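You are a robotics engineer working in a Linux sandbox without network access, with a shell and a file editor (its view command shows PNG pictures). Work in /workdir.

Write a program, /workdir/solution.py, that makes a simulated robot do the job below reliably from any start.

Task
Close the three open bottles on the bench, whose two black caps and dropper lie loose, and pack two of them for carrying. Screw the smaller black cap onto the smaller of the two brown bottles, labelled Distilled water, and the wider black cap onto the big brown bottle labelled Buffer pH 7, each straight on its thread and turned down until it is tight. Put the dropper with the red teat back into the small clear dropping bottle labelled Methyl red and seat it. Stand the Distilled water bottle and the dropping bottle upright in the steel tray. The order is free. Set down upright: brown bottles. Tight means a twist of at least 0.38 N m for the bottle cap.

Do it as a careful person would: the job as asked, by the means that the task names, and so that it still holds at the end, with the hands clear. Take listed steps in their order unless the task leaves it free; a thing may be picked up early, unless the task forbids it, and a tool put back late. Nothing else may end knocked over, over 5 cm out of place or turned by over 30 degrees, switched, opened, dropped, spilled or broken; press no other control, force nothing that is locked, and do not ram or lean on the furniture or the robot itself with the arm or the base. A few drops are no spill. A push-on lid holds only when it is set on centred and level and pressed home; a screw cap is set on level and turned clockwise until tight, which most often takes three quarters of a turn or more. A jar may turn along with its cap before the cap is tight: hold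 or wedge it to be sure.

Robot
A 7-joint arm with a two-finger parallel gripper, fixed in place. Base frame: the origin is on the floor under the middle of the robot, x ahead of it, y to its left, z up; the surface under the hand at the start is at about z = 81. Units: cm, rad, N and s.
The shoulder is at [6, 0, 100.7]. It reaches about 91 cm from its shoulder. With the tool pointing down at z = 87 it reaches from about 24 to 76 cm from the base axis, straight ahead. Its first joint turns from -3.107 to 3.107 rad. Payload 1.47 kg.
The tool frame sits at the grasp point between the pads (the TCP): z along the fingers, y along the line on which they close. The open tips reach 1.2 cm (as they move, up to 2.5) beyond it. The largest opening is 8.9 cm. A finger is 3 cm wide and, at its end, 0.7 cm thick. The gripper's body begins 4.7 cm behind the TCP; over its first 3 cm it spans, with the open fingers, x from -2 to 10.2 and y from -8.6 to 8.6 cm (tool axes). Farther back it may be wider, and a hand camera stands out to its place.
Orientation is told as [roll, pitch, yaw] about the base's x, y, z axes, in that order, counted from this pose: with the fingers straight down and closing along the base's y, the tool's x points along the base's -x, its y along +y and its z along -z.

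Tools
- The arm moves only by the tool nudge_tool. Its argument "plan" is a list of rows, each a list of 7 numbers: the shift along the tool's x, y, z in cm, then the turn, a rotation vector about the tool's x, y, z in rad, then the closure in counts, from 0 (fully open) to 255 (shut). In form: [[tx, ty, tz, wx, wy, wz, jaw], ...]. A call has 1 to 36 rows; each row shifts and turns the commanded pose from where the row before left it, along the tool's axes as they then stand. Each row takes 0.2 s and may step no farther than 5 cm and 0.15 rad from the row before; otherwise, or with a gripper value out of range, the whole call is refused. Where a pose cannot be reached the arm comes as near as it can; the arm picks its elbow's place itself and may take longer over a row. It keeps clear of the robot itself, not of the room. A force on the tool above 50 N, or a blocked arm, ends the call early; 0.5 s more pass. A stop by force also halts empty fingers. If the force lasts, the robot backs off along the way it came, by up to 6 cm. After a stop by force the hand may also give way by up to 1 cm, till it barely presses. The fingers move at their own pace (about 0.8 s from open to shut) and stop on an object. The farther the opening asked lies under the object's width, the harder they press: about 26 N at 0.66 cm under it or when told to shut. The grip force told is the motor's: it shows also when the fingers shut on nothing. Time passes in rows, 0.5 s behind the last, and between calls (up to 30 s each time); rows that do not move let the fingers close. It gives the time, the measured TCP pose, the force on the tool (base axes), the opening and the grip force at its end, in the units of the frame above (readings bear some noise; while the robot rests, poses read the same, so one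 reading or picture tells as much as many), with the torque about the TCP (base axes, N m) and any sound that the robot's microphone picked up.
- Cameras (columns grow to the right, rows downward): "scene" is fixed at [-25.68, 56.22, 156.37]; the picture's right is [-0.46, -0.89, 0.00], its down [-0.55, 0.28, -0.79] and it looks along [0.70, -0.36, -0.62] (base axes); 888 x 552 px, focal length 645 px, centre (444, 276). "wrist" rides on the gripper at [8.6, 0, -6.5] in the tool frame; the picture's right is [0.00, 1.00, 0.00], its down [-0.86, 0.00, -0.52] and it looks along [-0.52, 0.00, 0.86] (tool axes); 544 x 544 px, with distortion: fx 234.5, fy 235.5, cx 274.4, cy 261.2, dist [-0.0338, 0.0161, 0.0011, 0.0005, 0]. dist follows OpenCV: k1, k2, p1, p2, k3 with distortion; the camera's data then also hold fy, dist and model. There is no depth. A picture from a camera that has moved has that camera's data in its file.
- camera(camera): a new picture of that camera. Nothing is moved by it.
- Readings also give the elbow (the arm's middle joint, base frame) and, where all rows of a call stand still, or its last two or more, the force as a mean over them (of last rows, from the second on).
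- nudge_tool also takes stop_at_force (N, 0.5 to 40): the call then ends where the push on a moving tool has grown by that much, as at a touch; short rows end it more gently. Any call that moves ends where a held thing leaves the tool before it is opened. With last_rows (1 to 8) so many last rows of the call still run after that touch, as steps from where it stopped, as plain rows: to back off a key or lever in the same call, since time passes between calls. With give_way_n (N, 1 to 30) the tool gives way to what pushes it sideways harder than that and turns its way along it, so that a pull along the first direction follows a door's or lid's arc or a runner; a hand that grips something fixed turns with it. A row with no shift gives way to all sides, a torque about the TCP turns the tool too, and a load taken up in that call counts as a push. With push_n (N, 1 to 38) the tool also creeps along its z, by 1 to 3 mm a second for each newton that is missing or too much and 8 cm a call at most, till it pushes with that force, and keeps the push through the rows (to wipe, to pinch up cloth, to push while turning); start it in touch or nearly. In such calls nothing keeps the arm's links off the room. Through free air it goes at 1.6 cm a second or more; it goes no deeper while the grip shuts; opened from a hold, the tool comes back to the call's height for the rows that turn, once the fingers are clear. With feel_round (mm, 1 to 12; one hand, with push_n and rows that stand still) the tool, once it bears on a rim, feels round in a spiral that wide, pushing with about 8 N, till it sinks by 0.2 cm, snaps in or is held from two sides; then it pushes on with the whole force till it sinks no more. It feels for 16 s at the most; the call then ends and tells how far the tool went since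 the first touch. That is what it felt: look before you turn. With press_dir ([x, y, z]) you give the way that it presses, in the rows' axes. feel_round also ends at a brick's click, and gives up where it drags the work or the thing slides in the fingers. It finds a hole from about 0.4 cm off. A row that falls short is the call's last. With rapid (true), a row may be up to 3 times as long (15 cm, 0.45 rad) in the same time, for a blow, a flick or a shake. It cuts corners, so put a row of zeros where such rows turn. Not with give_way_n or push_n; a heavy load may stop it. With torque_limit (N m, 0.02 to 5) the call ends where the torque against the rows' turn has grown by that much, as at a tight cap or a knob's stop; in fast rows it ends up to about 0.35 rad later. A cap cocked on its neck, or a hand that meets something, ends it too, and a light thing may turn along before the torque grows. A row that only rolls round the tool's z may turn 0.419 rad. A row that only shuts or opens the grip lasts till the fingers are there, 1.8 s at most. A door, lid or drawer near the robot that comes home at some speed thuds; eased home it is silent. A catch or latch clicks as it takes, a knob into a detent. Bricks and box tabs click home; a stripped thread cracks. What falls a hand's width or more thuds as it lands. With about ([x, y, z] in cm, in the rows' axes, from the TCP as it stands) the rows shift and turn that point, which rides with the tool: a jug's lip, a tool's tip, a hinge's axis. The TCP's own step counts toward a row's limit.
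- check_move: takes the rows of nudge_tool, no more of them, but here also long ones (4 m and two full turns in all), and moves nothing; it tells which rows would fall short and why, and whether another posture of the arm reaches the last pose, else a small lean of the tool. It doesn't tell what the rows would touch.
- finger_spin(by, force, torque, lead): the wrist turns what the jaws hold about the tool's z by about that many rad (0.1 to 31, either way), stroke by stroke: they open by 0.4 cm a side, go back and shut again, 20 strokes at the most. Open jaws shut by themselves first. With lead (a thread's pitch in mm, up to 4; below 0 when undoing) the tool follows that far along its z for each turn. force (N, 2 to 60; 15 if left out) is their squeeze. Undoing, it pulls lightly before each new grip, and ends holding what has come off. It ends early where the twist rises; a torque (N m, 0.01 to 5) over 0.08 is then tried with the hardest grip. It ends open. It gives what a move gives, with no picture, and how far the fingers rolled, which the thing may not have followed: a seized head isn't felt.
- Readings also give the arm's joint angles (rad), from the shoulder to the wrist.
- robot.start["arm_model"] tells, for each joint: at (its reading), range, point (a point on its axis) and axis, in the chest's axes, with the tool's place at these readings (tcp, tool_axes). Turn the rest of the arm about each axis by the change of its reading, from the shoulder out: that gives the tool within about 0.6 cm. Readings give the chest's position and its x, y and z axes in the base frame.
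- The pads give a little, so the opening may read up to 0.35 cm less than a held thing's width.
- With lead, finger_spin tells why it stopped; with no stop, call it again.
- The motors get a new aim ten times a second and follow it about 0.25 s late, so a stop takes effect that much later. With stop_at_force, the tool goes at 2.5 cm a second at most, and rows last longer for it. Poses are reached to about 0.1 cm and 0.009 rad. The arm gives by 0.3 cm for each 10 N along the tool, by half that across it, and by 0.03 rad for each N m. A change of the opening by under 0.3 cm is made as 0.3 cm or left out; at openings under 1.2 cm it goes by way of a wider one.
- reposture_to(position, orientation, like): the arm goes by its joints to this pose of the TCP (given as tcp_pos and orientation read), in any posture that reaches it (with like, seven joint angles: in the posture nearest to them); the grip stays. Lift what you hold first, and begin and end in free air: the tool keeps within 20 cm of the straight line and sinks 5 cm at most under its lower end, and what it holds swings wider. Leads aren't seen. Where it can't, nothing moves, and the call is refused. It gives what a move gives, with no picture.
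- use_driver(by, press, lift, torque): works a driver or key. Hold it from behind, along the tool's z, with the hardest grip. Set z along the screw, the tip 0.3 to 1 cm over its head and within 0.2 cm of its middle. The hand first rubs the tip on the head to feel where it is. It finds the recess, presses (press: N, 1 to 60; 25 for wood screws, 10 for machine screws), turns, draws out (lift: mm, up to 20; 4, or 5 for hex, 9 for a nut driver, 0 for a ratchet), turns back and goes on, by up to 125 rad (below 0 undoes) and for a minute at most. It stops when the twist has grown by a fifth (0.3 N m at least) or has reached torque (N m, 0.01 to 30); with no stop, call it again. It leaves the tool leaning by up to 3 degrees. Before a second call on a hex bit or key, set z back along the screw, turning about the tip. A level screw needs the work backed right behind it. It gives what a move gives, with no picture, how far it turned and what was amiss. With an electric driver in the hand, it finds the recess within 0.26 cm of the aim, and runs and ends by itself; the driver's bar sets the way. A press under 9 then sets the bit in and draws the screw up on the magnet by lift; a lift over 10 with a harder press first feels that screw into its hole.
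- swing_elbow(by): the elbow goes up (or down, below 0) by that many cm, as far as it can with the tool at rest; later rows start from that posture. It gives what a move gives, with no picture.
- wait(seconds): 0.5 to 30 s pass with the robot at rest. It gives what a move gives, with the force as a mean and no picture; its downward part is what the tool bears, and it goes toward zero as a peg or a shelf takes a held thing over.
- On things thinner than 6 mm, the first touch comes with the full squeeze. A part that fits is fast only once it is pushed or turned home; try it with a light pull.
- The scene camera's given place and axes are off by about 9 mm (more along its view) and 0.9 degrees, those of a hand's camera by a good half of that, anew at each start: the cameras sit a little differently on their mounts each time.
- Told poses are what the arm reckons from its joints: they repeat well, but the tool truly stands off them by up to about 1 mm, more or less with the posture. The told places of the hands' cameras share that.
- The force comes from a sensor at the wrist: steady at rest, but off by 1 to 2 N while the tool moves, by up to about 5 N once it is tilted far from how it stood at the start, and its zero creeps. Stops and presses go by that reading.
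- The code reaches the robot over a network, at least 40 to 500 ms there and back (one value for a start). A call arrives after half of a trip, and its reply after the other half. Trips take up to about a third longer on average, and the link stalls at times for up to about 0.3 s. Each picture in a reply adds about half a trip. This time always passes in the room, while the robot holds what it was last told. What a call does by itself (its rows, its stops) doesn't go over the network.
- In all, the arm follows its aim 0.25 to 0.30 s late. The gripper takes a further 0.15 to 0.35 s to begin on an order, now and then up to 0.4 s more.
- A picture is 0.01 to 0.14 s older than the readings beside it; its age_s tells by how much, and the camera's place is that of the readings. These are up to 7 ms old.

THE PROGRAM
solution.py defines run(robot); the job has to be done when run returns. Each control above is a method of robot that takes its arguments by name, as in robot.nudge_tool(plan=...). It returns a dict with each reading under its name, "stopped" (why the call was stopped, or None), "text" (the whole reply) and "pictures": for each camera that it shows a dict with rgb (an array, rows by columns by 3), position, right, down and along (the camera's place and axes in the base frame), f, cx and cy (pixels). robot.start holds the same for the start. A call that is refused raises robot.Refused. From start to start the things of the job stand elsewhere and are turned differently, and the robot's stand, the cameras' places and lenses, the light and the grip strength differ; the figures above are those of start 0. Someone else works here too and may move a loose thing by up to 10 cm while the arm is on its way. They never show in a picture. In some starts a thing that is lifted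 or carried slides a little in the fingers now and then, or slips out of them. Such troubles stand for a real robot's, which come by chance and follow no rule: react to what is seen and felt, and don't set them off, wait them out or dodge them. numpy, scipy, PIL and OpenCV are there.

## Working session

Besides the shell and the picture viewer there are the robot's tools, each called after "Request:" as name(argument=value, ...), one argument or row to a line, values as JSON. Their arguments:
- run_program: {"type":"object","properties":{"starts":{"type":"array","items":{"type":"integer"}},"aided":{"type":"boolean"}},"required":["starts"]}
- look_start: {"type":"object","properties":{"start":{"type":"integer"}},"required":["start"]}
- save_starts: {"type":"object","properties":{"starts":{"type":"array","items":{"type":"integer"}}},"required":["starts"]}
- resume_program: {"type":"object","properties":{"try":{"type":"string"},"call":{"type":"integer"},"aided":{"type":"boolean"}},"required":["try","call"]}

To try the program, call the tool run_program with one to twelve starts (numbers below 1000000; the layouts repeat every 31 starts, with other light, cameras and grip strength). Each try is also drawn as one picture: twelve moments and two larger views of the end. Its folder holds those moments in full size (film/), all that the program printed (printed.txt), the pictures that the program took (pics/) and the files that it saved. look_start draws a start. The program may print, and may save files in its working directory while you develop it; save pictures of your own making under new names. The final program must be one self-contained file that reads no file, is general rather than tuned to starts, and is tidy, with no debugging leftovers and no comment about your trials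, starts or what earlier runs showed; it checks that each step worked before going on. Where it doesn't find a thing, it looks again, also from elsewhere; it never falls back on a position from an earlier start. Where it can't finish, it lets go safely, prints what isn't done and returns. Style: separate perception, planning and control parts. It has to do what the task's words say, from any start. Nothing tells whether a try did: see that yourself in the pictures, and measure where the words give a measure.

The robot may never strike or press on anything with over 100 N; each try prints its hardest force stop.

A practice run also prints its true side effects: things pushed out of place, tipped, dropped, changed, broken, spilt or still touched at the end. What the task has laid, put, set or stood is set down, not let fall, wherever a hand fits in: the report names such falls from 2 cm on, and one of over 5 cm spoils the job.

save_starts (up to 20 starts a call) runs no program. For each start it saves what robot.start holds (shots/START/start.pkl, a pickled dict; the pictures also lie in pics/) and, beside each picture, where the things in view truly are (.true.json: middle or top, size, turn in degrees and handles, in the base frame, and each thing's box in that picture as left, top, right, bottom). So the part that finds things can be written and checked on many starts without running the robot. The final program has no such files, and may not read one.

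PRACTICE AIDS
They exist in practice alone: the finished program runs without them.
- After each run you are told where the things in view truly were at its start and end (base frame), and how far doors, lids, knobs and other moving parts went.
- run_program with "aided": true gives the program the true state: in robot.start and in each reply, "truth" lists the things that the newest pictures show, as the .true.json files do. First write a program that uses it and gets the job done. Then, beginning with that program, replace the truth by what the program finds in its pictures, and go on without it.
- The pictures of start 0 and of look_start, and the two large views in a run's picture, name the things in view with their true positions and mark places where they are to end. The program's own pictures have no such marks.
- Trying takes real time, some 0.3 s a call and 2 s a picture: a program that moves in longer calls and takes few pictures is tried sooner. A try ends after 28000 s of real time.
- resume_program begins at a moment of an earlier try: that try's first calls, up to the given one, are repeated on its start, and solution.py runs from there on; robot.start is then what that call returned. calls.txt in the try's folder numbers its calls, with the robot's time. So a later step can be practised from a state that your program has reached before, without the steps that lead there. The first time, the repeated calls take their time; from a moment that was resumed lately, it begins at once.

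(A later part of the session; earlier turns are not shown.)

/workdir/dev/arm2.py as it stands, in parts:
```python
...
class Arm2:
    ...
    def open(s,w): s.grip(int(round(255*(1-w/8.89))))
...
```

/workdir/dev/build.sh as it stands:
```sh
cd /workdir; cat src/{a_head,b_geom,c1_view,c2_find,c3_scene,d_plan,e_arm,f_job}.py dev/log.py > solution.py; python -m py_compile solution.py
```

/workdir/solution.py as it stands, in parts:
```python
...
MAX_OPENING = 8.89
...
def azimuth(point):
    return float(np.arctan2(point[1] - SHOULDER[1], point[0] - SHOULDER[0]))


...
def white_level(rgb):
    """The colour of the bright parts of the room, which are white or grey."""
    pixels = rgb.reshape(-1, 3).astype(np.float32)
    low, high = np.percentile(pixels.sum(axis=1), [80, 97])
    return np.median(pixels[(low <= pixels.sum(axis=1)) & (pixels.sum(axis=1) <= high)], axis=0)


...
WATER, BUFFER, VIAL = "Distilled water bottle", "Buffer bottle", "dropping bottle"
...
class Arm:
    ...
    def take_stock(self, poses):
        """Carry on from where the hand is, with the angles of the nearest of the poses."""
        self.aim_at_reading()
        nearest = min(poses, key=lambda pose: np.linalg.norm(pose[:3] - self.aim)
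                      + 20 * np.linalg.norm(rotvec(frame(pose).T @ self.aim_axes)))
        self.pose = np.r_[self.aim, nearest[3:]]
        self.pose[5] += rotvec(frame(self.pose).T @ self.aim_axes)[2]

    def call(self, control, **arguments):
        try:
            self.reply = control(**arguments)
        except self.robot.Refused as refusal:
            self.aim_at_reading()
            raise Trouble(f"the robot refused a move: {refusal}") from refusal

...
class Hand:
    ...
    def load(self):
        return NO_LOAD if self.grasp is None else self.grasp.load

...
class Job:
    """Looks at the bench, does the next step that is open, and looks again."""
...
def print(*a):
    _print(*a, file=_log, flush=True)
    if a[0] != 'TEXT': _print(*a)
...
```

```bash
cd /workdir && awk '$1>409 && $1<441' runs/049_start377/trace.txt | sed 's/aimtilt[^F]*//' | cut -c1-200; awk '$1>638 && $1<680' runs/049_start377/trace.txt | sed 's/aimtilt[^F]*//' | cut -c1-200; sed -n '297,308p' runs/049_start377/calls.txt | tr '\n' ';'; grep -n "^measure\|^calib" runs/049_start377/log.txt | sed -n '1p;$p'
```

```text
409.9 call 9 [  0.02   0.02   0.44  -0.     0.    -0.   101.  ] {'stop_at_force': 4.0} tcp [ 33.93  21.76 100.45] aim [ 33.95  21.75 100.44] F [-0.2  0.1  0.1] M [-0.03 -0.03  0.01] w 5.36 0.0 
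411.1 call 0  {'seconds': 0.5} tcp [ 33.92  21.76 100.48] aim [ 33.94  21.75 100.45] F [-0.3  0.2  0.1] M [-0.03 -0.04  0.01] w 5.36 0.1 
413.2 call 1 [  0.   0.   0.   0.   0.   0. 255.] {} tcp [ 33.95  21.72 100.48] aim [ 33.94  21.75 100.45] F [ 0.2 -0.3  0. ] M [ 0.   -0.02  0.04] w 3.32 28.2 
414.9 call 5 [  0.     0.01  -0.29  -0.     0.    -0.   255.  ] {} tcp [ 33.92  21.75 101.89] aim [ 33.95  21.75 101.89] F [-0.2  0.3 -7.5] M [-0.05 -0.04  0.  ] w 3.32 28.2 
421.6 call 26 [  0.01   0.01  -0.     0.     0.     0.   255.  ] {'stop_at_force': 4.0} tcp [ 37.57  35.95 101.9 ] aim [ 37.63  35.89 101.89] F [-0.1  0.1 -7.5] M [-0.02 -0.04  0.  ] w 3.32 27.6 
423.7 call 7 [ -0.     0.04   0.15   0.    -0.    -0.   255.  ] {'stop_at_force': 3.5} tcp [ 37.62  35.92 100.82] aim [ 37.63  35.89 100.84] F [-0.2  0.2 -7.5] M [-0.04 -0.03  0.  ] w 3.32 27.9 
433.1 call 36 [ -0.01   0.01  -0.53   0.    -0.     0.   255.  ] {'stop_at_force': 4.0} tcp [ 43.66  51.09 101.86] aim [ 43.67  51.07 101.89] F [-0.2  0.6 -7.3] M [-0.09 -0.04  0.  ] w 3.32 28.1 
434.3 call 0  {'seconds': 0.5} tcp [ 43.7   51.06 101.77] aim [ 43.66  51.08 101.88] F [-0.2  0.2 -7.6] M [-0.03 -0.04  0.  ] w 3.32 27.9 
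437.4 call 16 [ -0.     0.01   0.14   0.     0.     0.   255.  ] {'stop_at_force': np.float64(10.2)} tcp [ 43.77  51.06 100.92] aim [43.67 51.07 99.49] F [ 0.   0.2 -4.2] M [0.02 0.01 0.  ] w 3.32 28.
438.9 call 1 [  0.   0.   0.   0.   0.   0. 101.] {} tcp [ 43.64  50.99 100.89] aim [ 43.77  51.06 100.92] F [-0.1  0.4 -0.1] M [-0.06 -0.02  0.  ] w 5.4 0.1 
440.6 call 5 [ -0.     0.    -0.81   0.     0.     0.   101.  ] {} tcp [ 43.63  51.05 104.93] aim [ 43.64  50.99 104.94] F [-0.1  0.3 -0.5] M [-0.05 -0.01  0.  ] w 5.4 0.1 
639.1 call 14 [ -0.01   0.     0.47  -0.     0.    -0.   126.  ] {'stop_at_force': 4.0} tcp [46.88  5.62 90.41] aim [46.88  5.63 90.54] F [ 0.1  0.1 -0.4] M [-0.03  0.    0.01] w 4.56 0.0 
640.2 call 0  {'seconds': 0.5} tcp [46.88  5.62 90.44] aim [46.88  5.62 90.49] F [ 0.   0.1 -0.5] M [-0.03 -0.01  0.01] w 4.56 0.1 
642.3 call 1 [  0.   0.   0.   0.   0.   0. 255.] {} tcp [46.87  5.64 90.45] aim [46.88  5.62 90.49] F [ 0.3 -0.5 -0.5] M [0.   0.   0.01] w 2.67 27.7 
644.1 call 5 [ -0.    -0.    -0.34  -0.     0.     0.   255.  ] {} tcp [46.9   5.68 91.98] aim [46.88  5.63 91.99] F [ 0.1 -0.1 -1.7] M [0.   0.02 0.01] w 2.67 28.1 
653.6 call 36 [ -0.01   0.02  -0.     0.    -0.     0.   255.  ] {'stop_at_force': 4.0} tcp [47.59 23.95 92.2 ] aim [47.59 23.91 92.28] F [-0.1 -0.2 -1.5] M [ 0.02 -0.01  0.  ] w 2.67 27.5 
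656.2 call 8 [ -0.04  -0.57   0.26   0.    -0.     0.01 255.  ] {'stop_at_force': 4.0} tcp [47.81 28.68 91.98] aim [47.78 28.63 91.99] F [ 0.1  0.  -1.6] M [0.01 0.02 0.01] w 2.67 28.0 
658.3 call 7 [ -0.01   0.02   0.15   0.    -0.    -0.   255.  ] {'stop_at_force': 3.5} tcp [47.79 28.61 90.92] aim [47.78 28.63 90.94] F [ 0.1  0.  -1.4] M [-0.01  0.    0.01] w 2.67 28.2 
667.0 call 33 [ -0.01  -0.    -0.53   0.    -0.    -0.   255.  ] {'stop_at_force': 4.0} tcp [49.32 42.95 91.97] aim [49.28 42.96 91.99] F [-0.1  0.  -1.7] M [-0.01 -0.01  0.01] w 2.67 27.9 
668.2 call 0  {'seconds': 0.5} tcp [49.32 42.93 91.99] aim [49.3  42.96 91.98] F [-0.1 -0.1 -1.7] M [ 0.01 -0.02  0.01] w 2.67 27.9 
670.9 call 16 [ -0.01   0.     0.14   0.    -0.     0.   255.  ] {'stop_at_force': np.float64(3.7)} tcp [49.34 42.95 90.86] aim [49.28 42.96 89.59] F [ 0.2  0.1 -0.4] M [ 0.04 -0.02  0.01] w 2.67 28.1
672.4 call 1 [  0.   0.   0.   0.   0.   0. 126.] {} tcp [49.34 42.94 90.86] aim [49.34 42.95 90.86] F [ 0.1 -0.1 -0.4] M [0.   0.02 0.01] w 4.44 0.1 
674.5 call 7 [  0.     0.    -0.97  -0.    -0.     0.   126.  ] {} tcp [49.28 42.91 97.62] aim [49.34 42.94 97.66] F [ 0.   0.  -0.9] M [-0.01 -0.01  0.01] w 4.44 0.0 
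297 639.1 s nudge_tool;298 640.2 s wait;299 642.3 s nudge_tool;300 644.1 s nudge_tool;301 653.6 s nudge_tool;302 656.2 s nudge_tool;303 658.3 s nudge_tool;304 667.0 s nudge_tool;305 668.2 s wait;306 670.9 s nudge_tool;307 672.4 s nudge_tool;308 674.5 s nudge_tool;8:calib [  -0.4    -0.27    0.39   15.22   -7.59 -131.76    0.32] 81.0
149:measure dropping bottle 1 [46.84  5.61] [-0.04 -0.02] 0.28
```

```bash
cd /workdir && cat > dev/exp_slip.py <<'E'

def run(robot):
    st = pickle.load(open('/workdir/shots/5/start.pkl', 'rb')) if 'arm_model' not in robot.start else robot.start
    robot.start = {**st, **robot.start, 'pictures': st['pictures']} if st is not robot.start else robot.start
    job = Job(robot); arm = job.arm; p = arm.tcp
    job.white = np.array(WHITE); job.calibrated = True
    job.scene.mount = np.array([-0.4, -0.27, 0.39, 15.22, -7.59, -131.76, 0.32]) / 100; job.scene.bench = 81.0
    job.scene.closed = set(CLOSED); job.fast = set(CLOSED)
    arm.take_stock([np.r_[p, azimuth(p), l, s] for s in np.arange(-2.4, 2.5, 0.2) for l in (0, .2, .45)])
    follow = arm.follow; state = {'done': False}
    def slipping(poses, **o):
        if not state['done'] and job.hand.grasp is not None and o.get('stop_at_force') == 4.0:
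            ks = [k for k, q in enumerate(poses) if np.linalg.norm(q[:2] - GOAL) < DIST]
            if ks:
                state['done'] = True
                follow(poses[:ks[0] + 1], **o)
                w = arm.opening; print('release at', arm.tcp, w)
                arm.call(robot.nudge_tool, plan=[[0] * 6 + [int(255 * (1 - (w + 0.25) / MAX_OPENING))], [0] * 6 + [255], [0] * 6 + [255]])
                print('after', arm.opening, arm.force, [l for l in arm.reply['text'].split('\n') if 'heard' in l],
                      [(t['name'], t['centre'], t['tilt']) for t in robot.camera(camera='wrist')['truth'] if 'centre' in t and np.linalg.norm(t['centre'][:2] - arm.tcp[:2]) < 7])
                if arm.opening < w - 0.5: return 'left'
                return follow(poses[ks[0] + 1:], **o)
        return follow(poses, **o)
    arm.follow = slipping
    if ONLY: job.failures[(job.insert_dropper, VIAL)] = 99
    job.run()
E
python - <<'E'
import sys; sys.path.insert(0,'/workdir'); import os; os.chdir('/tmp')
from solution import *
import glob, cv2
f=sorted(glob.glob('/workdir/runs/049_start377/pics/*wrist*.png'))[0]; sys.stdout.write(f+str(white_level(cv2.imread(f)[:,:,::-1]))+'\n')
E
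cat > dev/mk_slip.sh <<'E'
cd /workdir; bash dev/build.sh; cat dev/exp_slip.py >> solution.py
if [ $1 = vial ]; then echo "CLOSED=[WATER,BUFFER,VIAL]; GOAL=np.array([49.3,42.95]); ONLY=False" >> solution.py; else echo "CLOSED=[WATER,BUFFER]; GOAL=np.array([43.7,51.07]); ONLY=True" >> solution.py; fi
echo "DIST=$2; WHITE=[$W]" >> solution.py
E
grep -n "^\(17[5-9]\|18[0-4]\|27[0-4]\|26[6-9]\) " runs/049_start377/calls.txt | tr '\n' ';'
```

```text
/workdir/runs/049_start377/pics/000_wrist.png[193. 188. 179.]
175:175 346.7 s nudge_tool;176:176 348.4 s nudge_tool;177:177 349.4 s nudge_tool;178:178 351.9 s nudge_tool;179:179 352.1 s camera;180:180 353.4 s swing_elbow;181:181 356.0 s nudge_tool;182:182 356.2 s camera;183:183 358.9 s nudge_tool;184:184 359.0 s camera;266:266 557.6 s nudge_tool;267:267 565.1 s nudge_tool;268:268 571.6 s nudge_tool;269:269 572.9 s nudge_tool;270:270 575.8 s nudge_tool;271:271 581.3 s nudge_tool;272:272 581.5 s camera;273:273 583.1 s swing_elbow;274:274 585.6 s nudge_tool;
```

```bash
cd /workdir; ls; ls dev src; wc -l src/*.py dev/log.py; cat dev/build.sh; cat dev/mk_slip.sh
```

```text
__pycache__
dev
montage.py
pics
runs
shots
solution.py
src
start0
tools_list.py
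view
dev:
arm2.py
base.py
build.sh
cal.pkl
camlib.py
collect.py
dry.py
ds.py
exp_peck.py
exp_slip.py
exp_tight.py
kin.py
log.py
mk_scenes.py
mk_slip.sh
pics.py
rv.py
scenes.pkl
side.py
sol_046.py
src_048
t1.py
t_blob.py
t_cal.py
t_det.py
t_fit.py
t_fit2.py
t_gain.py
t_grip.py
t_held.py
t_ins.py
t_ov.py
t_peck.py
t_plan.py
t_r.py
t_route.py
t_scene.py
t_search.py
t_search2.py
t_seq.py
t_side.py
t_side2.py
t_tray.py
x1.py
x2.py

src:
a_head.py
b_geom.py
c1_view.py
c2_find.py
c3_scene.py
d_plan.py
e_arm.py
f_job.py
   15 src/a_head.py
  158 src/b_geom.py
  144 src/c1_view.py
  233 src/c2_find.py
  163 src/c3_scene.py
  356 src/d_plan.py
  307 src/e_arm.py
  277 src/f_job.py
   32 dev/log.py
 1685 total
cd /workdir; cat src/{a_head,b_geom,c1_view,c2_find,c3_scene,d_plan,e_arm,f_job}.py dev/log.py > solution.py; python -m py_compile solution.py
cd /workdir; bash dev/build.sh; cat dev/exp_slip.py >> solution.py
if [ $1 = vial ]; then echo "CLOSED=[WATER,BUFFER,VIAL]; GOAL=np.array([49.3,42.95]); ONLY=False" >> solution.py; else echo "CLOSED=[WATER,BUFFER]; GOAL=np.array([43.7,51.07]); ONLY=True" >> solution.py; fi
echo "DIST=$2; WHITE=[$W]" >> solution.py
```

```bash
cd /workdir; cat src/a_head.py src/b_geom.py src/c1_view.py
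```

```text
"""Close the two brown bottles and the dropping bottle, and stand two of them in the tray.

Parts: geometry, perception (wrist camera), planning (reach and clearance), control (arm), job.
Units: cm, rad, N, N m.  A pose is [x, y, z, heading, lean, spin]: the fingers lean from
straight down toward the heading, and the hand is then spun about them.
"""
import itertools
from collections import Counter
from dataclasses import dataclass

import cv2
import numpy as np
from scipy.optimize import least_squares
from scipy.spatial.transform import Rotation


# ======================================================================================
# Geometry
# ======================================================================================

UP = np.array([0.0, 0.0, 1.0])
SHOULDER = np.array([6.0, 0.0])
READ_ZERO = np.diag([-1.0, 1.0, -1.0])      # tool axes at which the orientation reads zero
MAX_OPENING = 8.89
EMPTY_OPENING = 0.8                         # fingers that shut further than this hold nothing
TRAVEL_LEAN = 0.75                          # the hand changes its heading only while it leans no more than this


class Trouble(Exception):
    """A step did not work out."""


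class Slip(Trouble):
    """A held thing has slid in the fingers, or out of them."""


def rot_z(angle):
    c, s = np.cos(angle), np.sin(angle)
    return np.array([[c, -s, 0.0], [s, c, 0.0], [0.0, 0.0, 1.0]])


def rotvec(matrix):
    return Rotation.from_matrix(matrix).as_rotvec()


def unit(angle):
    return np.array([np.cos(angle), np.sin(angle)])


def wrap(angle):
    return (angle + np.pi) % (2 * np.pi) - np.pi


def azimuth(point):
    return float(np.arctan2(point[1] - SHOULDER[1], point[0] - SHOULDER[0]))


def radius(point):
    return float(np.linalg.norm(point[:2] - SHOULDER))


def frame(pose):
    """Tool axes (columns, base frame) of a pose."""
    c, s = np.cos(pose[4]), np.sin(pose[4])
    return rot_z(pose[3]) @ np.array([[c, 0.0, s], [0.0, -1.0, 0.0], [s, 0.0, -c]]) @ rot_z(pose[5])


def pose_with(point, in_tool, heading, lean, spin):
    """The pose that brings the point `in_tool` of the hand to `point`."""
    pose = np.array([0.0, 0.0, 0.0, heading, lean, spin])
    pose[:3] = np.asarray(point) - frame(pose) @ np.asarray(in_tool)
    return pose


def shifted(pose, shift):
    return np.r_[pose[:3] + shift, pose[3:]]


def spun(pose, spin):
    return np.r_[pose[:5], spin]


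def at_level(pose, z):
    return np.r_[pose[:2], z, pose[3:]]


def nearest_pose(poses, point):
    return int(np.argmin([np.linalg.norm(pose[:3] - point) for pose in poses]))


def read_tool(reply):
    """Measured TCP and tool axes."""
    axes = Rotation.from_euler("xyz", reply["orientation"]).as_matrix() @ READ_ZERO
    return np.array(reply["tcp_pos"], float), axes


def tip_reach(opening):
    """How far the finger tips stand beyond the TCP."""
    return float(np.interp(opening, [2.3, 3.3, 4.4, 5.4, 7.2, 8.9], [2.5, 2.45, 2.37, 2.2, 1.81, 1.24]))


def hand_balls(opening):
    """The hand as balls [x, y, z, r] in the tool frame."""
    tip, half = tip_reach(opening), opening / 2
    balls = [(8.4, 0, -7.3, 2.4), (5.0, 0, -9.5, 2.0), (0, 0, -14, 4.2), (0, 0, -18, 4.4),
             (0, 0, -22, 4.6), (0, 0, -26, 4.8), (0, 0, -6.7, 2.0)]
    for side in (-1, 1):
        balls += [(0, side * 3.0, -6.7, 2.0), (0, side * 1.5, -10.2, 3.75),
                  (0, side * (half + 1.9), tip - 6.1, 1.8), (0, side * (half / 2 + 2.8), tip - 8.4, 1.9),
                  (0, side * (half + 1.3), tip - 4.4, 1.5)]
        balls += [(x, side * (half + 0.35), tip - 0.4, 0.4) for x in (-1.1, 0, 1.1)]
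        balls += [(x, side * (half + 0.5), tip - 1.5, 0.6) for x in (-0.95, 0.95)]
        balls += [(x, side * (half + 0.8), tip - 2.8, 0.9) for x in (-0.7, 0.7)]
    return np.array(balls, float)


class Chain:
    """Forward and inverse kinematics from the robot's own arm model."""

    def __init__(self, start):
        model, chest = start["arm_model"], np.array(start["chest position"])
        self.home = np.array(model["at"])
        self.limits = np.array(model["range"])
        self.points = np.array(model["point"]) + chest
        self.axes = np.array([np.array(a) / np.linalg.norm(a) for a in model["axis"]])
        self.tcp = np.array(model["tcp"]) + chest
        self.tool = Rotation.from_matrix(np.array(model["tool_axes"]).T).as_matrix()
        self.cross = [np.cross(np.eye(3), a) for a in self.axes]
        self.square = [k @ k for k in self.cross]

    def forward(self, joints):
        """TCP, tool axes, and each joint's point and axis."""
        turn, shift = np.eye(3), np.zeros(3)
        points, axes = np.empty((7, 3)), np.empty((7, 3))
        for i, angle in enumerate(joints - self.home):
            points[i], axes[i] = turn @ self.points[i] + shift, turn @ self.axes[i]
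            turn = turn @ (np.eye(3) + np.sin(angle) * self.cross[i] + (1 - np.cos(angle)) * self.square[i])
            shift = points[i] - turn @ self.points[i]
        return turn @ self.tcp + shift, turn @ self.tool, points, axes

    def solve(self, pose, joints=None):
        """Joint angles for a pose, near `joints` or else with the elbow up; None if out of reach."""
        if joints is None:
            plain = np.r_[pose[:4], min(pose[4], TRAVEL_LEAN), 0.0]
            joints = np.array([azimuth(pose), 0.2, 0.0, 1.4, 0.0, 1.2 - plain[4],
                               (azimuth(pose) - pose[3]) * np.cos(plain[4])])
            for share in (0.0, 0.35, 0.7, 1.0):         # lean and spin bit by bit, as the arm will
                joints = None if joints is None else self.solve(plain + share * (pose - plain), joints)
            return joints
        goal = frame(pose)
        for _ in range(40):
            tcp, tool, points, axes = self.forward(joints)
            error = np.r_[pose[:3] - tcp, 25 * rotvec(goal @ tool.T)]
            if np.linalg.norm(error) < 0.05:
                return joints
            jacobian = np.vstack([np.cross(axes, tcp - points).T, 25 * axes.T])
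            step = jacobian.T @ np.linalg.solve(jacobian @ jacobian.T + 2 * np.eye(6), error)
            joints = joints + step * min(1.0, 0.4 / np.abs(step).max())
        return None

    def can_bend(self, joints, spare):
        """Whether the bending joints keep within their range, with the elbow short of straight."""
        low, high = self.limits[1::2].T
        return bool(np.all((low + spare < joints[1::2]) & (joints[1::2] < high - spare)) and joints[3] > 0.3 + spare)

    def balls(self, joints):
        """Forearm and wrist as balls [x, y, z, r] in the base frame."""
        _, _, points, axes = self.forward(joints)
        wrist = points[5]
        balls = [[*(wrist - axes[4] * back), r] for back, r in ((5, 7.5), (11, 6.5), (17, 5.5), (23, 5.5))]
        balls += [[*(wrist + axes[5] * side), 5.5] for side in (-4, 4)]
        return np.array(balls + [[*points[3], 8.0]])


# ======================================================================================
# Perception
# ======================================================================================

BENCH_GUESS = 81.0
WORK_AREA = (-20.0, -30.0, 90.0, 90.0)      # x, y from; x, y to


def floor_grid(area, step):
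    """Points [x, y] of a grid over an area, as rows (y) by columns (x)."""
    return np.stack(np.meshgrid(np.arange(area[0], area[2], step), np.arange(area[1], area[3], step)), axis=-1)


def at_height(points, z):
    return np.concatenate([points, np.broadcast_to(z, points.shape[:-1])[..., None]], axis=-1)


def blur(image, sigma):
    return cv2.GaussianBlur(image, (0, 0), sigma)


def white_level(rgb):
    """The colour of the bright parts of the room, which are white or grey."""
    pixels = rgb.reshape(-1, 3).astype(np.float32)
    low, high = np.percentile(pixels.sum(axis=1), [80, 97])
    return np.median(pixels[(low <= pixels.sum(axis=1)) & (pixels.sum(axis=1) <= high)], axis=0)


class View:
    """A wrist picture with its camera; `mount` corrects the told camera (turn, shift, focal scale)."""

    def __init__(self, reply, mount, white, load):
        self.told = reply["pictures"]["wrist"]
        self.tcp, self.tool = read_tool(reply)
        self.remount(mount)
        self.colour = np.log(self.told["rgb"].astype(np.float32) * (180.0 / white) + 10.0)
        self.grey = self.colour.mean(axis=2)
        smooth = blur(self.colour, 0.8)
        self.slope = np.dstack([cv2.Sobel(smooth, -1, dx, 1 - dx, scale=0.125) for dx in (1, 0)])
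        self.free = self.mask_hand(np.vstack([hand_balls(reply["width"]), load]))

    def remount(self, mount):
        told = np.array([self.told["right"], self.told["down"], self.told["along"]])
        self.axes = Rotation.from_rotvec(mount[:3]).as_matrix() @ told
        self.place = np.array(self.told["position"]) + mount[3:6] @ told
        self.focal = np.array([self.told["f"], self.told.get("fy", self.told["f"])]) * (1 + mount[6])
        self.centre = np.array([self.told["cx"], self.told["cy"]])

    def mask_hand(self, balls):
        """1 where the picture shows the room, 0 where the hand or its load is in the way."""
        free = np.ones(self.grey.shape, np.float32)
        free[int(self.centre[1] + 0.74 * self.focal[1]):] = 0
        for ball in balls[balls[:, 2] > -7]:
            centre = self.tcp + self.tool @ ball[:3]
            size = self.focal[0] * (ball[3] + 0.8) / np.linalg.norm(centre - self.place)
            cv2.circle(free, tuple(int(v) for v in self.pixels(centre)), int(1.15 * size), 0, -1)
        return free

    def distort(self, flat):
        k1, k2, p1, p2, k3 = self.told.get("dist", np.zeros(5))
        x, y = flat[..., 0], flat[..., 1]
        rr = x * x + y * y
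        radial = 1 + rr * (k1 + rr * (k2 + rr * k3))
        return np.stack([x * radial + 2 * p1 * x * y + p2 * (rr + 2 * x * x),
                         y * radial + p1 * (rr + 2 * y * y) + 2 * p2 * x * y], axis=-1)

    def pixels(self, points):
        seen = (points - self.place) @ self.axes.T
        flat = np.clip(seen[..., :2] / np.maximum(seen[..., 2:], 1e-3), -2.0, 2.0)
        return self.distort(flat) * self.focal + self.centre

    def on_plane(self, pixels, z):
        """Where the rays of these pixels meet the level z."""
        flat = bent = (pixels - self.centre) / self.focal
        for _ in range(4):
            flat = flat + bent - self.distort(flat)
        rays = at_height(flat, 1.0) @ self.axes
        return self.place[:2] + rays[..., :2] * (z - self.place[2]) / rays[..., 2:]

    @staticmethod
    def read(image, pixels):
        """Image values at pixels; zero outside the picture."""
        count, shape = pixels[..., 0].size, pixels.shape[:-1] + image.shape[2:]
        places = np.resize(pixels.astype(np.float32), (count // 1024 + 1, 1024, 2))
        values = cv2.remap(image, places, None, cv2.INTER_LINEAR)
        return values.reshape((-1,) + image.shape[2:])[:count].reshape(shape)

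    def sees(self, pixels):
        return self.read(self.free, pixels) > 0.99


def bench_matches(views, bench, reach):
    """Pixel pairs that show the same patch of the bench top in two views."""
    step, half = 0.16, 14
    grid = at_height(floor_grid(WORK_AREA, step), bench)
    maps = []
    for view in views:
        pixels = view.pixels(grid)
        grey = view.read(view.grey, pixels)
        near = np.linalg.norm(grid - view.place, axis=2) < 1.7 * (view.place[2] - bench)
        usable = cv2.erode((view.sees(pixels) & near).astype(np.uint8), np.ones((2 * half + 9,) * 2, np.uint8))
        maps.append((np.clip(blur(grey, 1.0) - blur(grey, 5.0), -0.08, 0.08), usable))
    matches, wide = [], half + reach
    for i, j in itertools.combinations(range(len(views)), 2):
        both = (maps[i][1] & maps[j][1])[wide:-wide:2 * half, wide:-wide:2 * half]
        found = []
        for row, col in np.argwhere(both) * 2 * half + wide:
            fit = cv2.matchTemplate(maps[j][0][row - wide:row + wide + 1, col - wide:col + wide + 1],
                                    maps[i][0][row - half:row + half + 1, col - half:col + half + 1],
                                    cv2.TM_CCOEFF_NORMED)
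            r, c = np.unravel_index(np.argmax(fit), fit.shape)
            if fit[r, c] > 0.6 and 0 < r < 2 * reach and 0 < c < 2 * reach:
                shift = np.array([c + peak_offset(*fit[r, c - 1:c + 2]), r + peak_offset(*fit[r - 1:r + 2, c])])
                found.append((grid[row, col], grid[row, col] + np.r_[(shift - reach) * step, 0.0]))
        if found:
            found = np.array(found)
            matches.append((i, views[i].pixels(found[:, 0]), j, views[j].pixels(found[:, 1])))
    return matches


def peak_offset(before, peak, after):
    return 0.5 * (after - before) / np.maximum(2 * peak - before - after, 1e-9)


def calibrate(views):
    """The camera's true mount and the bench height that make the views agree on the bench top."""
    spread = np.array([0.01, 0.01, 0.01, 0.5, 0.5, 0.5, 0.005, 0.5])
    first = values = np.r_[np.zeros(7), BENCH_GUESS]

    def misfit(values, matches):
        for view in views:
            view.remount(values)
        gaps = [views[i].on_plane(a, values[7]) - views[j].on_plane(b, values[7]) for i, a, j, b in matches]
        return np.r_[np.concatenate(gaps).ravel(), 0.1 * (values - first) / spread]

    for reach, scale in ((18, 0.4), (5, 0.1), (4, 0.06)):
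        matches = bench_matches(views, values[7], reach)
        if sum(len(match[1]) for match in matches) < 30:
            raise Trouble("the camera could not be calibrated")
        values = least_squares(misfit, values, args=(matches,), loss="cauchy", f_scale=scale, x_scale=spread).x
        misfit(values, matches)
    return values[:7], float(values[7])
```

```bash
cd /workdir; cat src/c2_find.py src/c3_scene.py
```

```text
@dataclass(frozen=True)
class Shape:
    """A round, upright thing; heights count from its foot."""
    rings: tuple            # (radius, height) of its outline
    posts: tuple            # (radius, top) of cylinders that hold it
    grip_width: float       # width where it is gripped
    grip_floor: float       # the fingers stay above this

    @property
    def height(self):
        return self.posts[-1][1]

    @property
    def girth(self):
        return self.posts[0][0]


WATER, BUFFER, VIAL = "Distilled water bottle", "Buffer bottle", "dropping bottle"
SMALL_CAP, WIDE_CAP, DROPPER, TRAY = "small cap", "wide cap", "dropper", "tray"
LID_OF = {WATER: SMALL_CAP, BUFFER: WIDE_CAP, VIAL: DROPPER}
SHAPES = {
    BUFFER: Shape(((5.0, 1.0), (5.0, 15.0), (4.87, 16.3), (4.54, 17.4), (3.9, 18.4), (2.9, 19.2)),
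                  ((5.0, 17.5), (4.3, 19.2), (2.9, 20.0), (2.2, 22.7)), 3.35, 20.55),
    WATER: Shape(((3.95, 1.0), (3.95, 12.3), (3.83, 13.3), (3.48, 14.4), (2.78, 15.3)),
                 ((4.0, 14.4), (3.4, 15.5), (2.5, 16.3), (1.8, 19.2)), 2.45, 17.0),
    VIAL: Shape(((2.66, 0.3), (2.66, 4.9), (2.46, 5.7), (1.96, 6.35), (1.38, 8.35)),
                ((2.55, 5.7), (2.1, 6.4), (1.35, 8.4)), 2.5, 7.05),
    SMALL_CAP: Shape(((1.7, 0.0), (1.7, 2.7)), ((1.75, 2.7),), 3.38, 0.4),
    WIDE_CAP: Shape(((2.13, 0.0), (2.13, 2.7)), ((2.2, 2.7),), 4.2, 0.4),
}
LID_RISE = {WATER: 0.35, BUFFER: 0.35, VIAL: 3.95}      # how much taller a bottle is once closed
TRAY_HALF, TRAY_RIM, TRAY_FLOOR = np.array([11.6, 8.6]), 4.2, 0.35
DROPPER_HALF, DROPPER_AXIS = 5.55, 1.1                  # half its length; height of its axis as it lies


def outline(view, rings, foot):
    """Points on the outline of a round thing as the view sees it, with their pixels and outward normals."""
    around = unit(np.linspace(0, 2 * np.pi, 72, endpoint=False)).T
    points = np.concatenate([at_height(r * around, z) for r, z in rings]) + foot
    seen = (points - view.place) @ view.axes.T
    if seen[:, 2].min() < 2.0:
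        return np.zeros((0, 3)), np.zeros((0, 2)), np.zeros((0, 2))
    flat = seen[:, :2] / seen[:, 2:]
    hull = cv2.convexHull(flat.astype(np.float32), clockwise=False, returnPoints=False).ravel()
    hull = np.r_[hull, hull[0]]
    along = np.r_[0, np.cumsum(np.linalg.norm(np.diff(flat[hull], axis=0), axis=1))] * view.focal[0]
    marks = np.linspace(0, along[-1], int(np.clip(along[-1] / 2.5, 16, 200)), endpoint=False)
    weighted = np.c_[points[hull], np.ones(len(hull))] / seen[hull, 2:]
    spread = np.stack([np.interp(marks, along, column) for column in weighted.T], axis=1)
    points = spread[:, :3] / spread[:, 3:]
    pixels = view.pixels(points)
    tangents = np.roll(pixels, -1, axis=0) - np.roll(pixels, 1, axis=0)
    normals = tangents[:, ::-1] * [1, -1] / (np.linalg.norm(tangents, axis=1, keepdims=True) + 1e-9)
    return points, pixels, normals


def edge_profiles(view, pixels, normals, span):
    """How much an edge along the outline stands out from what lies beyond it, every half pixel across it."""
    offsets = np.arange(-span, span + 0.25, 0.5)
    slope = view.read(view.slope, pixels[:, None] + normals[:, None] * offsets[:, None])
    across = np.linalg.norm(slope[..., :3] * normals[:, None, :1] + slope[..., 3:] * normals[:, None, 1:], axis=2)
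    edges = across ** 2 / (np.sum(slope ** 2, axis=2) + 0.06 ** 2) * np.sqrt(across / (across + 0.25))
    return edges - cv2.blur(edges, (13, 1), anchor=(1, 0))


def slide_outline(views, shape, foot, reach, step):
    """Slide a shape over a level square round `foot`; gives the best foot and its score."""
    shifts = floor_grid((-reach, -reach, reach + step / 2, reach + step / 2), step).reshape(-1, 2)
    total, count = np.zeros(len(shifts)), 0
    for view in views:
        points, pixels, normals = outline(view, shape.rings, foot)
        seen = view.sees(pixels)
        if seen.sum() < 6:
            continue
        points, pixels, normals = points[seen], pixels[seen], normals[seen]
        gain = np.stack([np.sum((view.pixels(points + 0.1 * e) - pixels) * normals, axis=1) / 0.1
                         for e in np.eye(3)[:2]], axis=1)
        span = 6.0 + np.ceil(np.abs(gain).sum(axis=1).max() * (reach + step))
        columns = (2 * (gain @ shifts.T + span)).astype(np.float32)
        rows = np.repeat(np.arange(len(pixels), dtype=np.float32)[:, None], len(shifts), axis=1)
        total += cv2.remap(edge_profiles(view, pixels, normals, span), columns, rows, cv2.INTER_LINEAR).sum(axis=0)
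        count += len(pixels)
    best = int(np.argmax(total))
    return foot + np.r_[shifts[best], 0.0], float(total[best] / (count + 15))


def fit_round(views, shape, foot, reach):
    while reach > 0.3:
        foot, _ = slide_outline(views, shape, foot, reach, reach / 20)
        reach /= 4
    return slide_outline(views, shape, foot, 0.3, 0.02)


def redness(view):
    r, g, b = np.moveaxis(view.colour, 2, 0)
    return np.clip((r - np.maximum(g, b) - 0.3) / 0.3, 0, 1) * np.clip((r - 4.1) / 0.3, 0, 1)


def brownness(view):
    r, _, b = np.moveaxis(blur(view.colour, 1.5), 2, 0)
    return np.clip((r - b - 0.06) / 0.15, 0, 1) * np.clip((4.3 - r) / 0.3, 0, 1)


def brightness(view):
    return np.clip((view.grey - 4.2) / 0.6, 0, 1)


def ridges(view):
    return np.clip((view.grey - blur(view.grey, 8.0)) / 0.35, -0.3, 1)


def level_map(views, images, z, grid, prior=0.3):
    """Mean of one image per view over the views that see each grid point at the level z."""
    points, total, count = at_height(grid, z), 0.0, prior
    for view, image in zip(views, images):
        pixels = view.pixels(points)
        seen = view.sees(pixels)
        total, count = total + view.read(image, pixels) * seen, count + seen
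    return (total / count).astype(np.float32)


def peaks(score, grid, count, apart):
    """The highest places of a map that lie some way apart."""
    score, found = score.copy(), []
    for _ in range(count):
        place = grid[np.unravel_index(np.argmax(score), score.shape)]
        score[np.linalg.norm(grid - place, axis=2) < apart] = -np.inf
        found.append(place)
    return found


def square(centre, half):
    return centre[0] - half, centre[1] - half, centre[0] + half, centre[1] + half


def tinted_places(views, tint, levels, size, count):
    """Places over which the views agree on a tint."""
    grid, images = floor_grid(WORK_AREA, 0.5), [tint(view) for view in views]
    votes = np.mean([level_map(views, images, z, grid, prior=1.0) for z in levels], axis=0)
    return peaks(blur(votes, size), grid, count, 3.0 * size)


def ringed_places(views, r, z, count):
    """Places where the views agree on a ring of edges at the level z."""
    step = 0.15
    grid, total, seen = floor_grid(WORK_AREA, step), 0.0, 1.0
    offsets = floor_grid((-20, -20, 21, 21), 1.0) @ [step, 1j * step]
    band = np.exp(-((np.abs(offsets) - r) / 0.15) ** 2)
    ring = band * np.exp(2j * np.angle(offsets)) / band.sum()
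    for view in views:
        pixels = view.pixels(at_height(grid, z))
        grey, shown = view.read(view.grey, pixels), view.sees(pixels)
        slope = cv2.Sobel(grey, -1, 1, 0, scale=0.125) + 1j * cv2.Sobel(grey, -1, 0, 1, scale=0.125)
        total, seen = total + shown * slope ** 2 / (np.abs(slope) ** 2 + 0.02 ** 2), seen + shown
    edges = total / seen
    return peaks(cv2.filter2D(edges.real, -1, ring.real) + cv2.filter2D(edges.imag, -1, ring.imag), grid, count, 2.0)


def match_flat(maps, grid, pattern, half, angles):
    """Best place, angle and score of a flat pattern(along, across) that gives one weight image per map."""
    step = grid[0, 1, 0] - grid[0, 0, 0]
    count = int(half / step)
    offsets, best = floor_grid((-count, -count, count + 1, count + 1), 1.0) * step, (None, 0.0, -np.inf)
    for angle in angles:
        weights = pattern(offsets @ unit(angle), offsets @ unit(angle + np.pi / 2))
        score = sum(cv2.filter2D(image, -1, weight, borderType=cv2.BORDER_CONSTANT)
                    for image, weight in zip(maps, weights))
        where = np.unravel_index(np.argmax(score), score.shape)
        if score[where] > best[2]:
            best = grid[where], float(angle), float(score[where])
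    return best


def contrast(inside, outside):
    return inside / inside.sum() - outside / outside.sum()


def tray_pattern(along, across):
    corner = np.stack([np.abs(along), np.abs(across)], axis=-1) - (TRAY_HALF - 2.7)
    out = np.linalg.norm(np.maximum(corner, 0), axis=-1) + np.minimum(corner.max(axis=-1), 0) - 2.7
    return [contrast(np.exp(-((out + 0.4) / 0.35) ** 2), np.exp(-((out - 0.5) / 0.35) ** 2))]


def dropper_pattern(along, across):
    def band(first, last, width):
        return np.clip((np.minimum(along - first, last - along) + 0.1) / 0.2, 0, 1) * np.exp(-(across / width) ** 4)
    teat, glass = band(-5.5, -2.65, 0.7), band(-2.3, -0.45, 0.65) + band(-0.45, 5.4, 0.3)
    return [0.5 * contrast(teat, np.maximum(band(-6.3, -1.8, 1.5) - teat, 0)),
            0.5 * contrast(glass, np.maximum(band(-0.4, 6.2, 1.0) - glass, 0))]


def fit_tray(views, bench):
    """Middle, direction of the long side and score."""
    images = [brightness(view) for view in views]
    grid = floor_grid(WORK_AREA, 0.4)
    middle, angle, _ = match_flat([level_map(views, images, bench + TRAY_RIM, grid)], grid, tray_pattern, 15.0,
                                  np.arange(0, np.pi, 0.06))
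    grid = floor_grid(square(middle, 17.0), 0.12)
    return match_flat([level_map(views, images, bench + TRAY_RIM, grid, 0.01)], grid, tray_pattern, 15.0,
                      angle + np.arange(-0.08, 0.081, 0.01))


def fit_dropper(views, z, near):
    """Middle, direction of the tip and score of the dropper lying at the level z near a place."""
    images = [[tint(view) for view in views] for tint in (redness, ridges)]
    angles, half = np.arange(-np.pi, np.pi, 0.06), 11.0
    for step in (0.15, 0.05):
        grid = floor_grid(square(near, half), step)
        maps = [level_map(views, layer, z, grid, 0.01) for layer in images]
        near, angle, score = match_flat(maps, grid, dropper_pattern, 6.5, angles)
        angles, half = angle + np.arange(-0.06, 0.061, 0.01), 7.0
    return near, angle, score


def fit_held_dropper(views, load):
    """The dropper's balls in the tool frame, swung round its teat to where views with different backgrounds
    show its tip; None if the tip is not seen."""
    view, grey, pivot = views[0], blur(np.min([view.grey for view in views], axis=0), 0.6), load[1, :3]
    swings, sides = np.arange(-0.25, 0.32, 0.005), np.arange(-0.85, 0.86, 0.05)
    tips = pivot + Rotation.from_rotvec(np.outer(swings, [0, 1, 0])).apply(load[-1, :3] - pivot)
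    points = view.tcp + (tips[:, None] + np.outer(sides, [0, 1, 0])) @ view.tool.T
    shades = view.read(grey, view.pixels(points))
    stem = np.clip(shades[:, 9:-9] - np.maximum(shades[:, :-18], shades[:, 18:]), 0.0, 0.4)
    ends = np.correlate(stem.max(axis=1), np.r_[-np.ones(10), np.ones(10)] / 10, "same")[10:-10]
    end = 10 + int(np.argmax(ends))
    side = sides[9 + np.argmax(stem[end:end + 10].sum(axis=0))]
    LOG('held dropper', swings[end], side, ends.max())
    if ends.max() < 0.12:
        return None
    swung = pivot + Rotation.from_rotvec([0, swings[end], 0]).apply(load[:, :3] - pivot)
    swung[:, 1] += np.linspace(0.0, side, len(load))
    return np.c_[swung, load[:, 3]]

@dataclass
class Place:
    foot: np.ndarray            # middle of the underside
    heading: float = 0.0        # dropper: toward its tip; tray: along its long side


class Scene:
    """Where the things stand, as found in the pictures."""

    SURE = {WATER: 0.14, BUFFER: 0.14, VIAL: 0.14, SMALL_CAP: 0.12, WIDE_CAP: 0.12, DROPPER: 0.55, TRAY: 0.45}

    def __init__(self):
        self.bench, self.mount = BENCH_GUESS, np.zeros(7)
        self.places, self.closed = {}, set()
        self.cells = floor_grid(WORK_AREA, 1.0)
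        self.top = self.bare = np.zeros(self.cells.shape[:2], bool)
        self.clutter = np.zeros((0, 4))

    def foot(self, name):
        if name not in self.places:
            raise Trouble(f"the {name} was not found")
        return self.places[name].foot

    def loose_lids(self):
        return {lid for bottle, lid in LID_OF.items() if bottle not in self.closed}

    def height(self, name):
        return SHAPES[name].height + (LID_RISE[name] if name in self.closed else 0.0)

    def grip_width(self, name):
        capped = name in self.closed and name != VIAL
        return SHAPES[LID_OF[name] if capped else name].grip_width

    def tray_axes(self):
        return rot_z(self.places[TRAY].heading)[:2, :2]

    def in_tray(self, point, inset=2.0):
        if TRAY not in self.places:
            return False
        return bool(np.all(np.abs((point[:2] - self.foot(TRAY)[:2]) @ self.tray_axes()) < TRAY_HALF - inset))

    def from_edge(self, points):
        """How far points [x, y] lie inside the bench top's outline."""
        inside = cv2.distanceTransform(self.top.astype(np.uint8), cv2.DIST_L2, 5)
        return View.read(inside, points - self.cells[0, 0])

    def standing_at(self, point):
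        return np.r_[point[:2], self.bench + (TRAY_FLOOR if self.in_tray(point) else 0.0)]

    def posts_of(self, name):
        """Upright cylinders [x, y, r, top] that hold a thing."""
        foot, heading = self.foot(name), self.places[name].heading
        if name == TRAY:
            side = np.linspace(-1, 1, 19)
            rim = [(a, b) for a in side for b in (-1, 1)] + [(a, b) for a in (-1, 1) for b in side[1:-1]]
            return [[*(foot[:2] + self.tray_axes() @ ((TRAY_HALF - 0.7) * point)), 0.8, self.bench + TRAY_RIM]
                    for point in rim]
        if name == DROPPER:
            return [[*(foot[:2] + s * unit(heading)), 1.0, foot[2] + 2.2] for s in np.linspace(-4.8, 4.8, 7)]
        posts = [[*foot[:2], r, foot[2] + top] for r, top in SHAPES[name].posts]
        if name in self.closed:
            posts.append([*foot[:2], 1.1 if name == VIAL else posts[-1][2], foot[2] + self.height(name)])
        return posts

    def posts(self, without=()):
        """Everything that stands on the bench."""
        return np.vstack([self.clutter] + [self.posts_of(name) for name in self.places if name not in without])

    def best_round(self, views, names, places, reach):
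        """Give each of these look-alike things the place where its outline fits best."""
        fits = [(*fit_round(views, SHAPES[name], self.standing_at(place), reach), name)
                for place in places for name in names]
        taken = []
        for foot, score, name in sorted(fits, key=lambda fit: -fit[1]):
            apart = all(np.linalg.norm(foot - other) > 1.5 * SHAPES[name].girth for other in taken)
            if name not in self.places and score > self.SURE[name] and apart:
                self.places[name] = Place(self.standing_at(foot))
                taken.append(foot)
                LOG('found', name, foot.round(2), score)

    def survey(self, views, loose):
        """Find the tray, the bottles, the lids that lie loose and whatever else stands about."""
        self.places, bench = {}, self.bench
        middle, heading, score = fit_tray(views, bench)
        LOG('found tray', middle.round(2), round(heading, 2), round(score, 2))
        if score > self.SURE[TRAY]:
            self.places[TRAY] = Place(np.r_[middle, bench], heading)
        self.best_round(views, (BUFFER, WATER), tinted_places(views, brownness, bench + np.r_[11, 14, 17], 2.0, 7), 4.0)
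        self.best_round(views, (VIAL,), tinted_places(views, redness, bench + np.r_[1.5, 3.0], 1.0, 5), 2.0)
        caps = [cap for cap in (SMALL_CAP, WIDE_CAP) if cap in loose]
        rings = [place for cap in caps for place in ringed_places(views, SHAPES[cap].rings[0][0], bench + 2.85, 5)]
        self.best_round(views, caps, [place for place in rings if self.is_open_ground(place)], 0.8)
        reds = tinted_places(views, redness, [bench + DROPPER_AXIS], 0.7, 8) if DROPPER in loose else []
        for place in filter(self.is_open_ground, reds):
            middle, heading, score = fit_dropper(views, bench + DROPPER_AXIS, place)
            LOG('found dropper', middle.round(2), round(heading, 2), round(score, 2))
            if score > self.SURE[DROPPER]:
                self.places[DROPPER] = Place(self.standing_at(middle), heading)
                break
        self.map_bench(views)

    def is_open_ground(self, point):
        return all(np.linalg.norm(point - self.foot(name)[:2]) > SHAPES[name].girth + 1.0
                   for name in LID_OF if name in self.places)

    def measure(self, name, views):
        """A thing's place near where it was last seen; None if it is gone."""
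        old = self.places[name]
        if name == DROPPER:
            middle, heading, score = fit_dropper(views, old.foot[2] + DROPPER_AXIS, old.foot[:2])
        else:
            (middle, score), heading = fit_round(views, SHAPES[name], old.foot, 1.0), 0.0
        LOG('measure', name, len(views), middle[:2], middle[:2] - old.foot[:2], score)
        return Place(np.r_[middle[:2], old.foot[2]], heading) if score > 0.8 * self.SURE[name] else None

    def still_there(self, name, views):
        new = self.measure(name, views)
        return new is not None and np.linalg.norm(new.foot - self.foot(name)) < 0.8

    def vial_below(self, view):
        """Whether the dropping bottle's red liquid shows between the fingers, where it should."""
        ring = self.foot(VIAL) + at_height(1.5 * unit(np.linspace(0, 2 * np.pi, 24)).T, 2.5)
        LOG('vial below', view.read(redness(view), view.pixels(ring)).mean())
        return view.read(redness(view), view.pixels(ring)).mean() > 0.5

    def hidden_by_known(self, view):
        """1 where a picture shows one of the things that were found, or the hand."""
        hidden = (view.free < 1).astype(np.uint8)
        around = unit(np.linspace(0, 2 * np.pi, 16, endpoint=False)).T
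        for name in self.places:
            corners = np.concatenate([at_height(np.add((x, y), (r + 0.5) * around), z)
                                      for x, y, r, top in self.posts_of(name) for z in (self.bench, top)])
            cv2.fillConvexPoly(hidden, cv2.convexHull(view.pixels(corners).astype(np.int32)), 1)
        return hidden

    def map_bench(self, views):
        """Which cells of the bench are bare, and how tall the things on the others may be."""
        levels = np.arange(0.0, 14.0, 1.0)
        plain, odd = np.zeros((2, len(levels), *self.bare.shape))
        for view in views:
            bright = cv2.morphologyEx((view.grey > 4.45).astype(np.uint8), cv2.MORPH_CLOSE, np.ones((9, 9), np.uint8))
            known = 1 - self.hidden_by_known(view)
            kinds = np.dstack([known * (1 - bright), known * bright]).astype(np.float32)
            votes = view.read(kinds, view.pixels(np.stack([at_height(self.cells, self.bench + z) for z in levels])))
            plain, odd = plain + votes[..., 0], odd + votes[..., 1]
        sure = (plain[0] > 1.5) & (plain[0] > 4 * odd[0]) & (np.linalg.norm(self.cells - SHOULDER, axis=2) > 28)
        sure = cv2.morphologyEx(sure.astype(np.uint8), cv2.MORPH_OPEN, np.ones((5, 5), np.uint8))
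        for name in self.places.keys() & SHAPES.keys():
            sure[np.linalg.norm(self.cells - self.foot(name)[:2], axis=2) < SHAPES[name].girth + 1.0] = 1
        top = np.zeros_like(sure)
        if sure.any():
            cv2.fillConvexPoly(top, cv2.convexHull(cv2.findNonZero(sure)), 1)
        self.top = cv2.erode(top, np.ones((3, 3), np.uint8)) > 0
        solid = np.cumprod((odd > 1.5) & (odd > 3 * plain), axis=0).sum(axis=0) * self.top
        self.bare = self.top & (solid == 0)
        count, blobs = cv2.connectedComponents((solid > 0).astype(np.uint8))
        for blob in range(1, count):                     # a flat mark keeps to its outline in all views
            near, far = (cv2.dilate((blobs == blob).astype(np.uint8), np.ones((k, k), np.uint8)) for k in (3, 7))
            spill = odd[0][far > near].sum() / (odd[0] + plain[0] + 1e-6)[far > near].sum()
            solid[blobs == blob] = np.minimum(solid[blobs == blob], 2.0 + 200.0 * spill)
        cells = self.cells[solid > 0]
        self.clutter = np.c_[cells, np.full(len(cells), 0.8), self.bench + solid[solid > 0] + 1.0]
```

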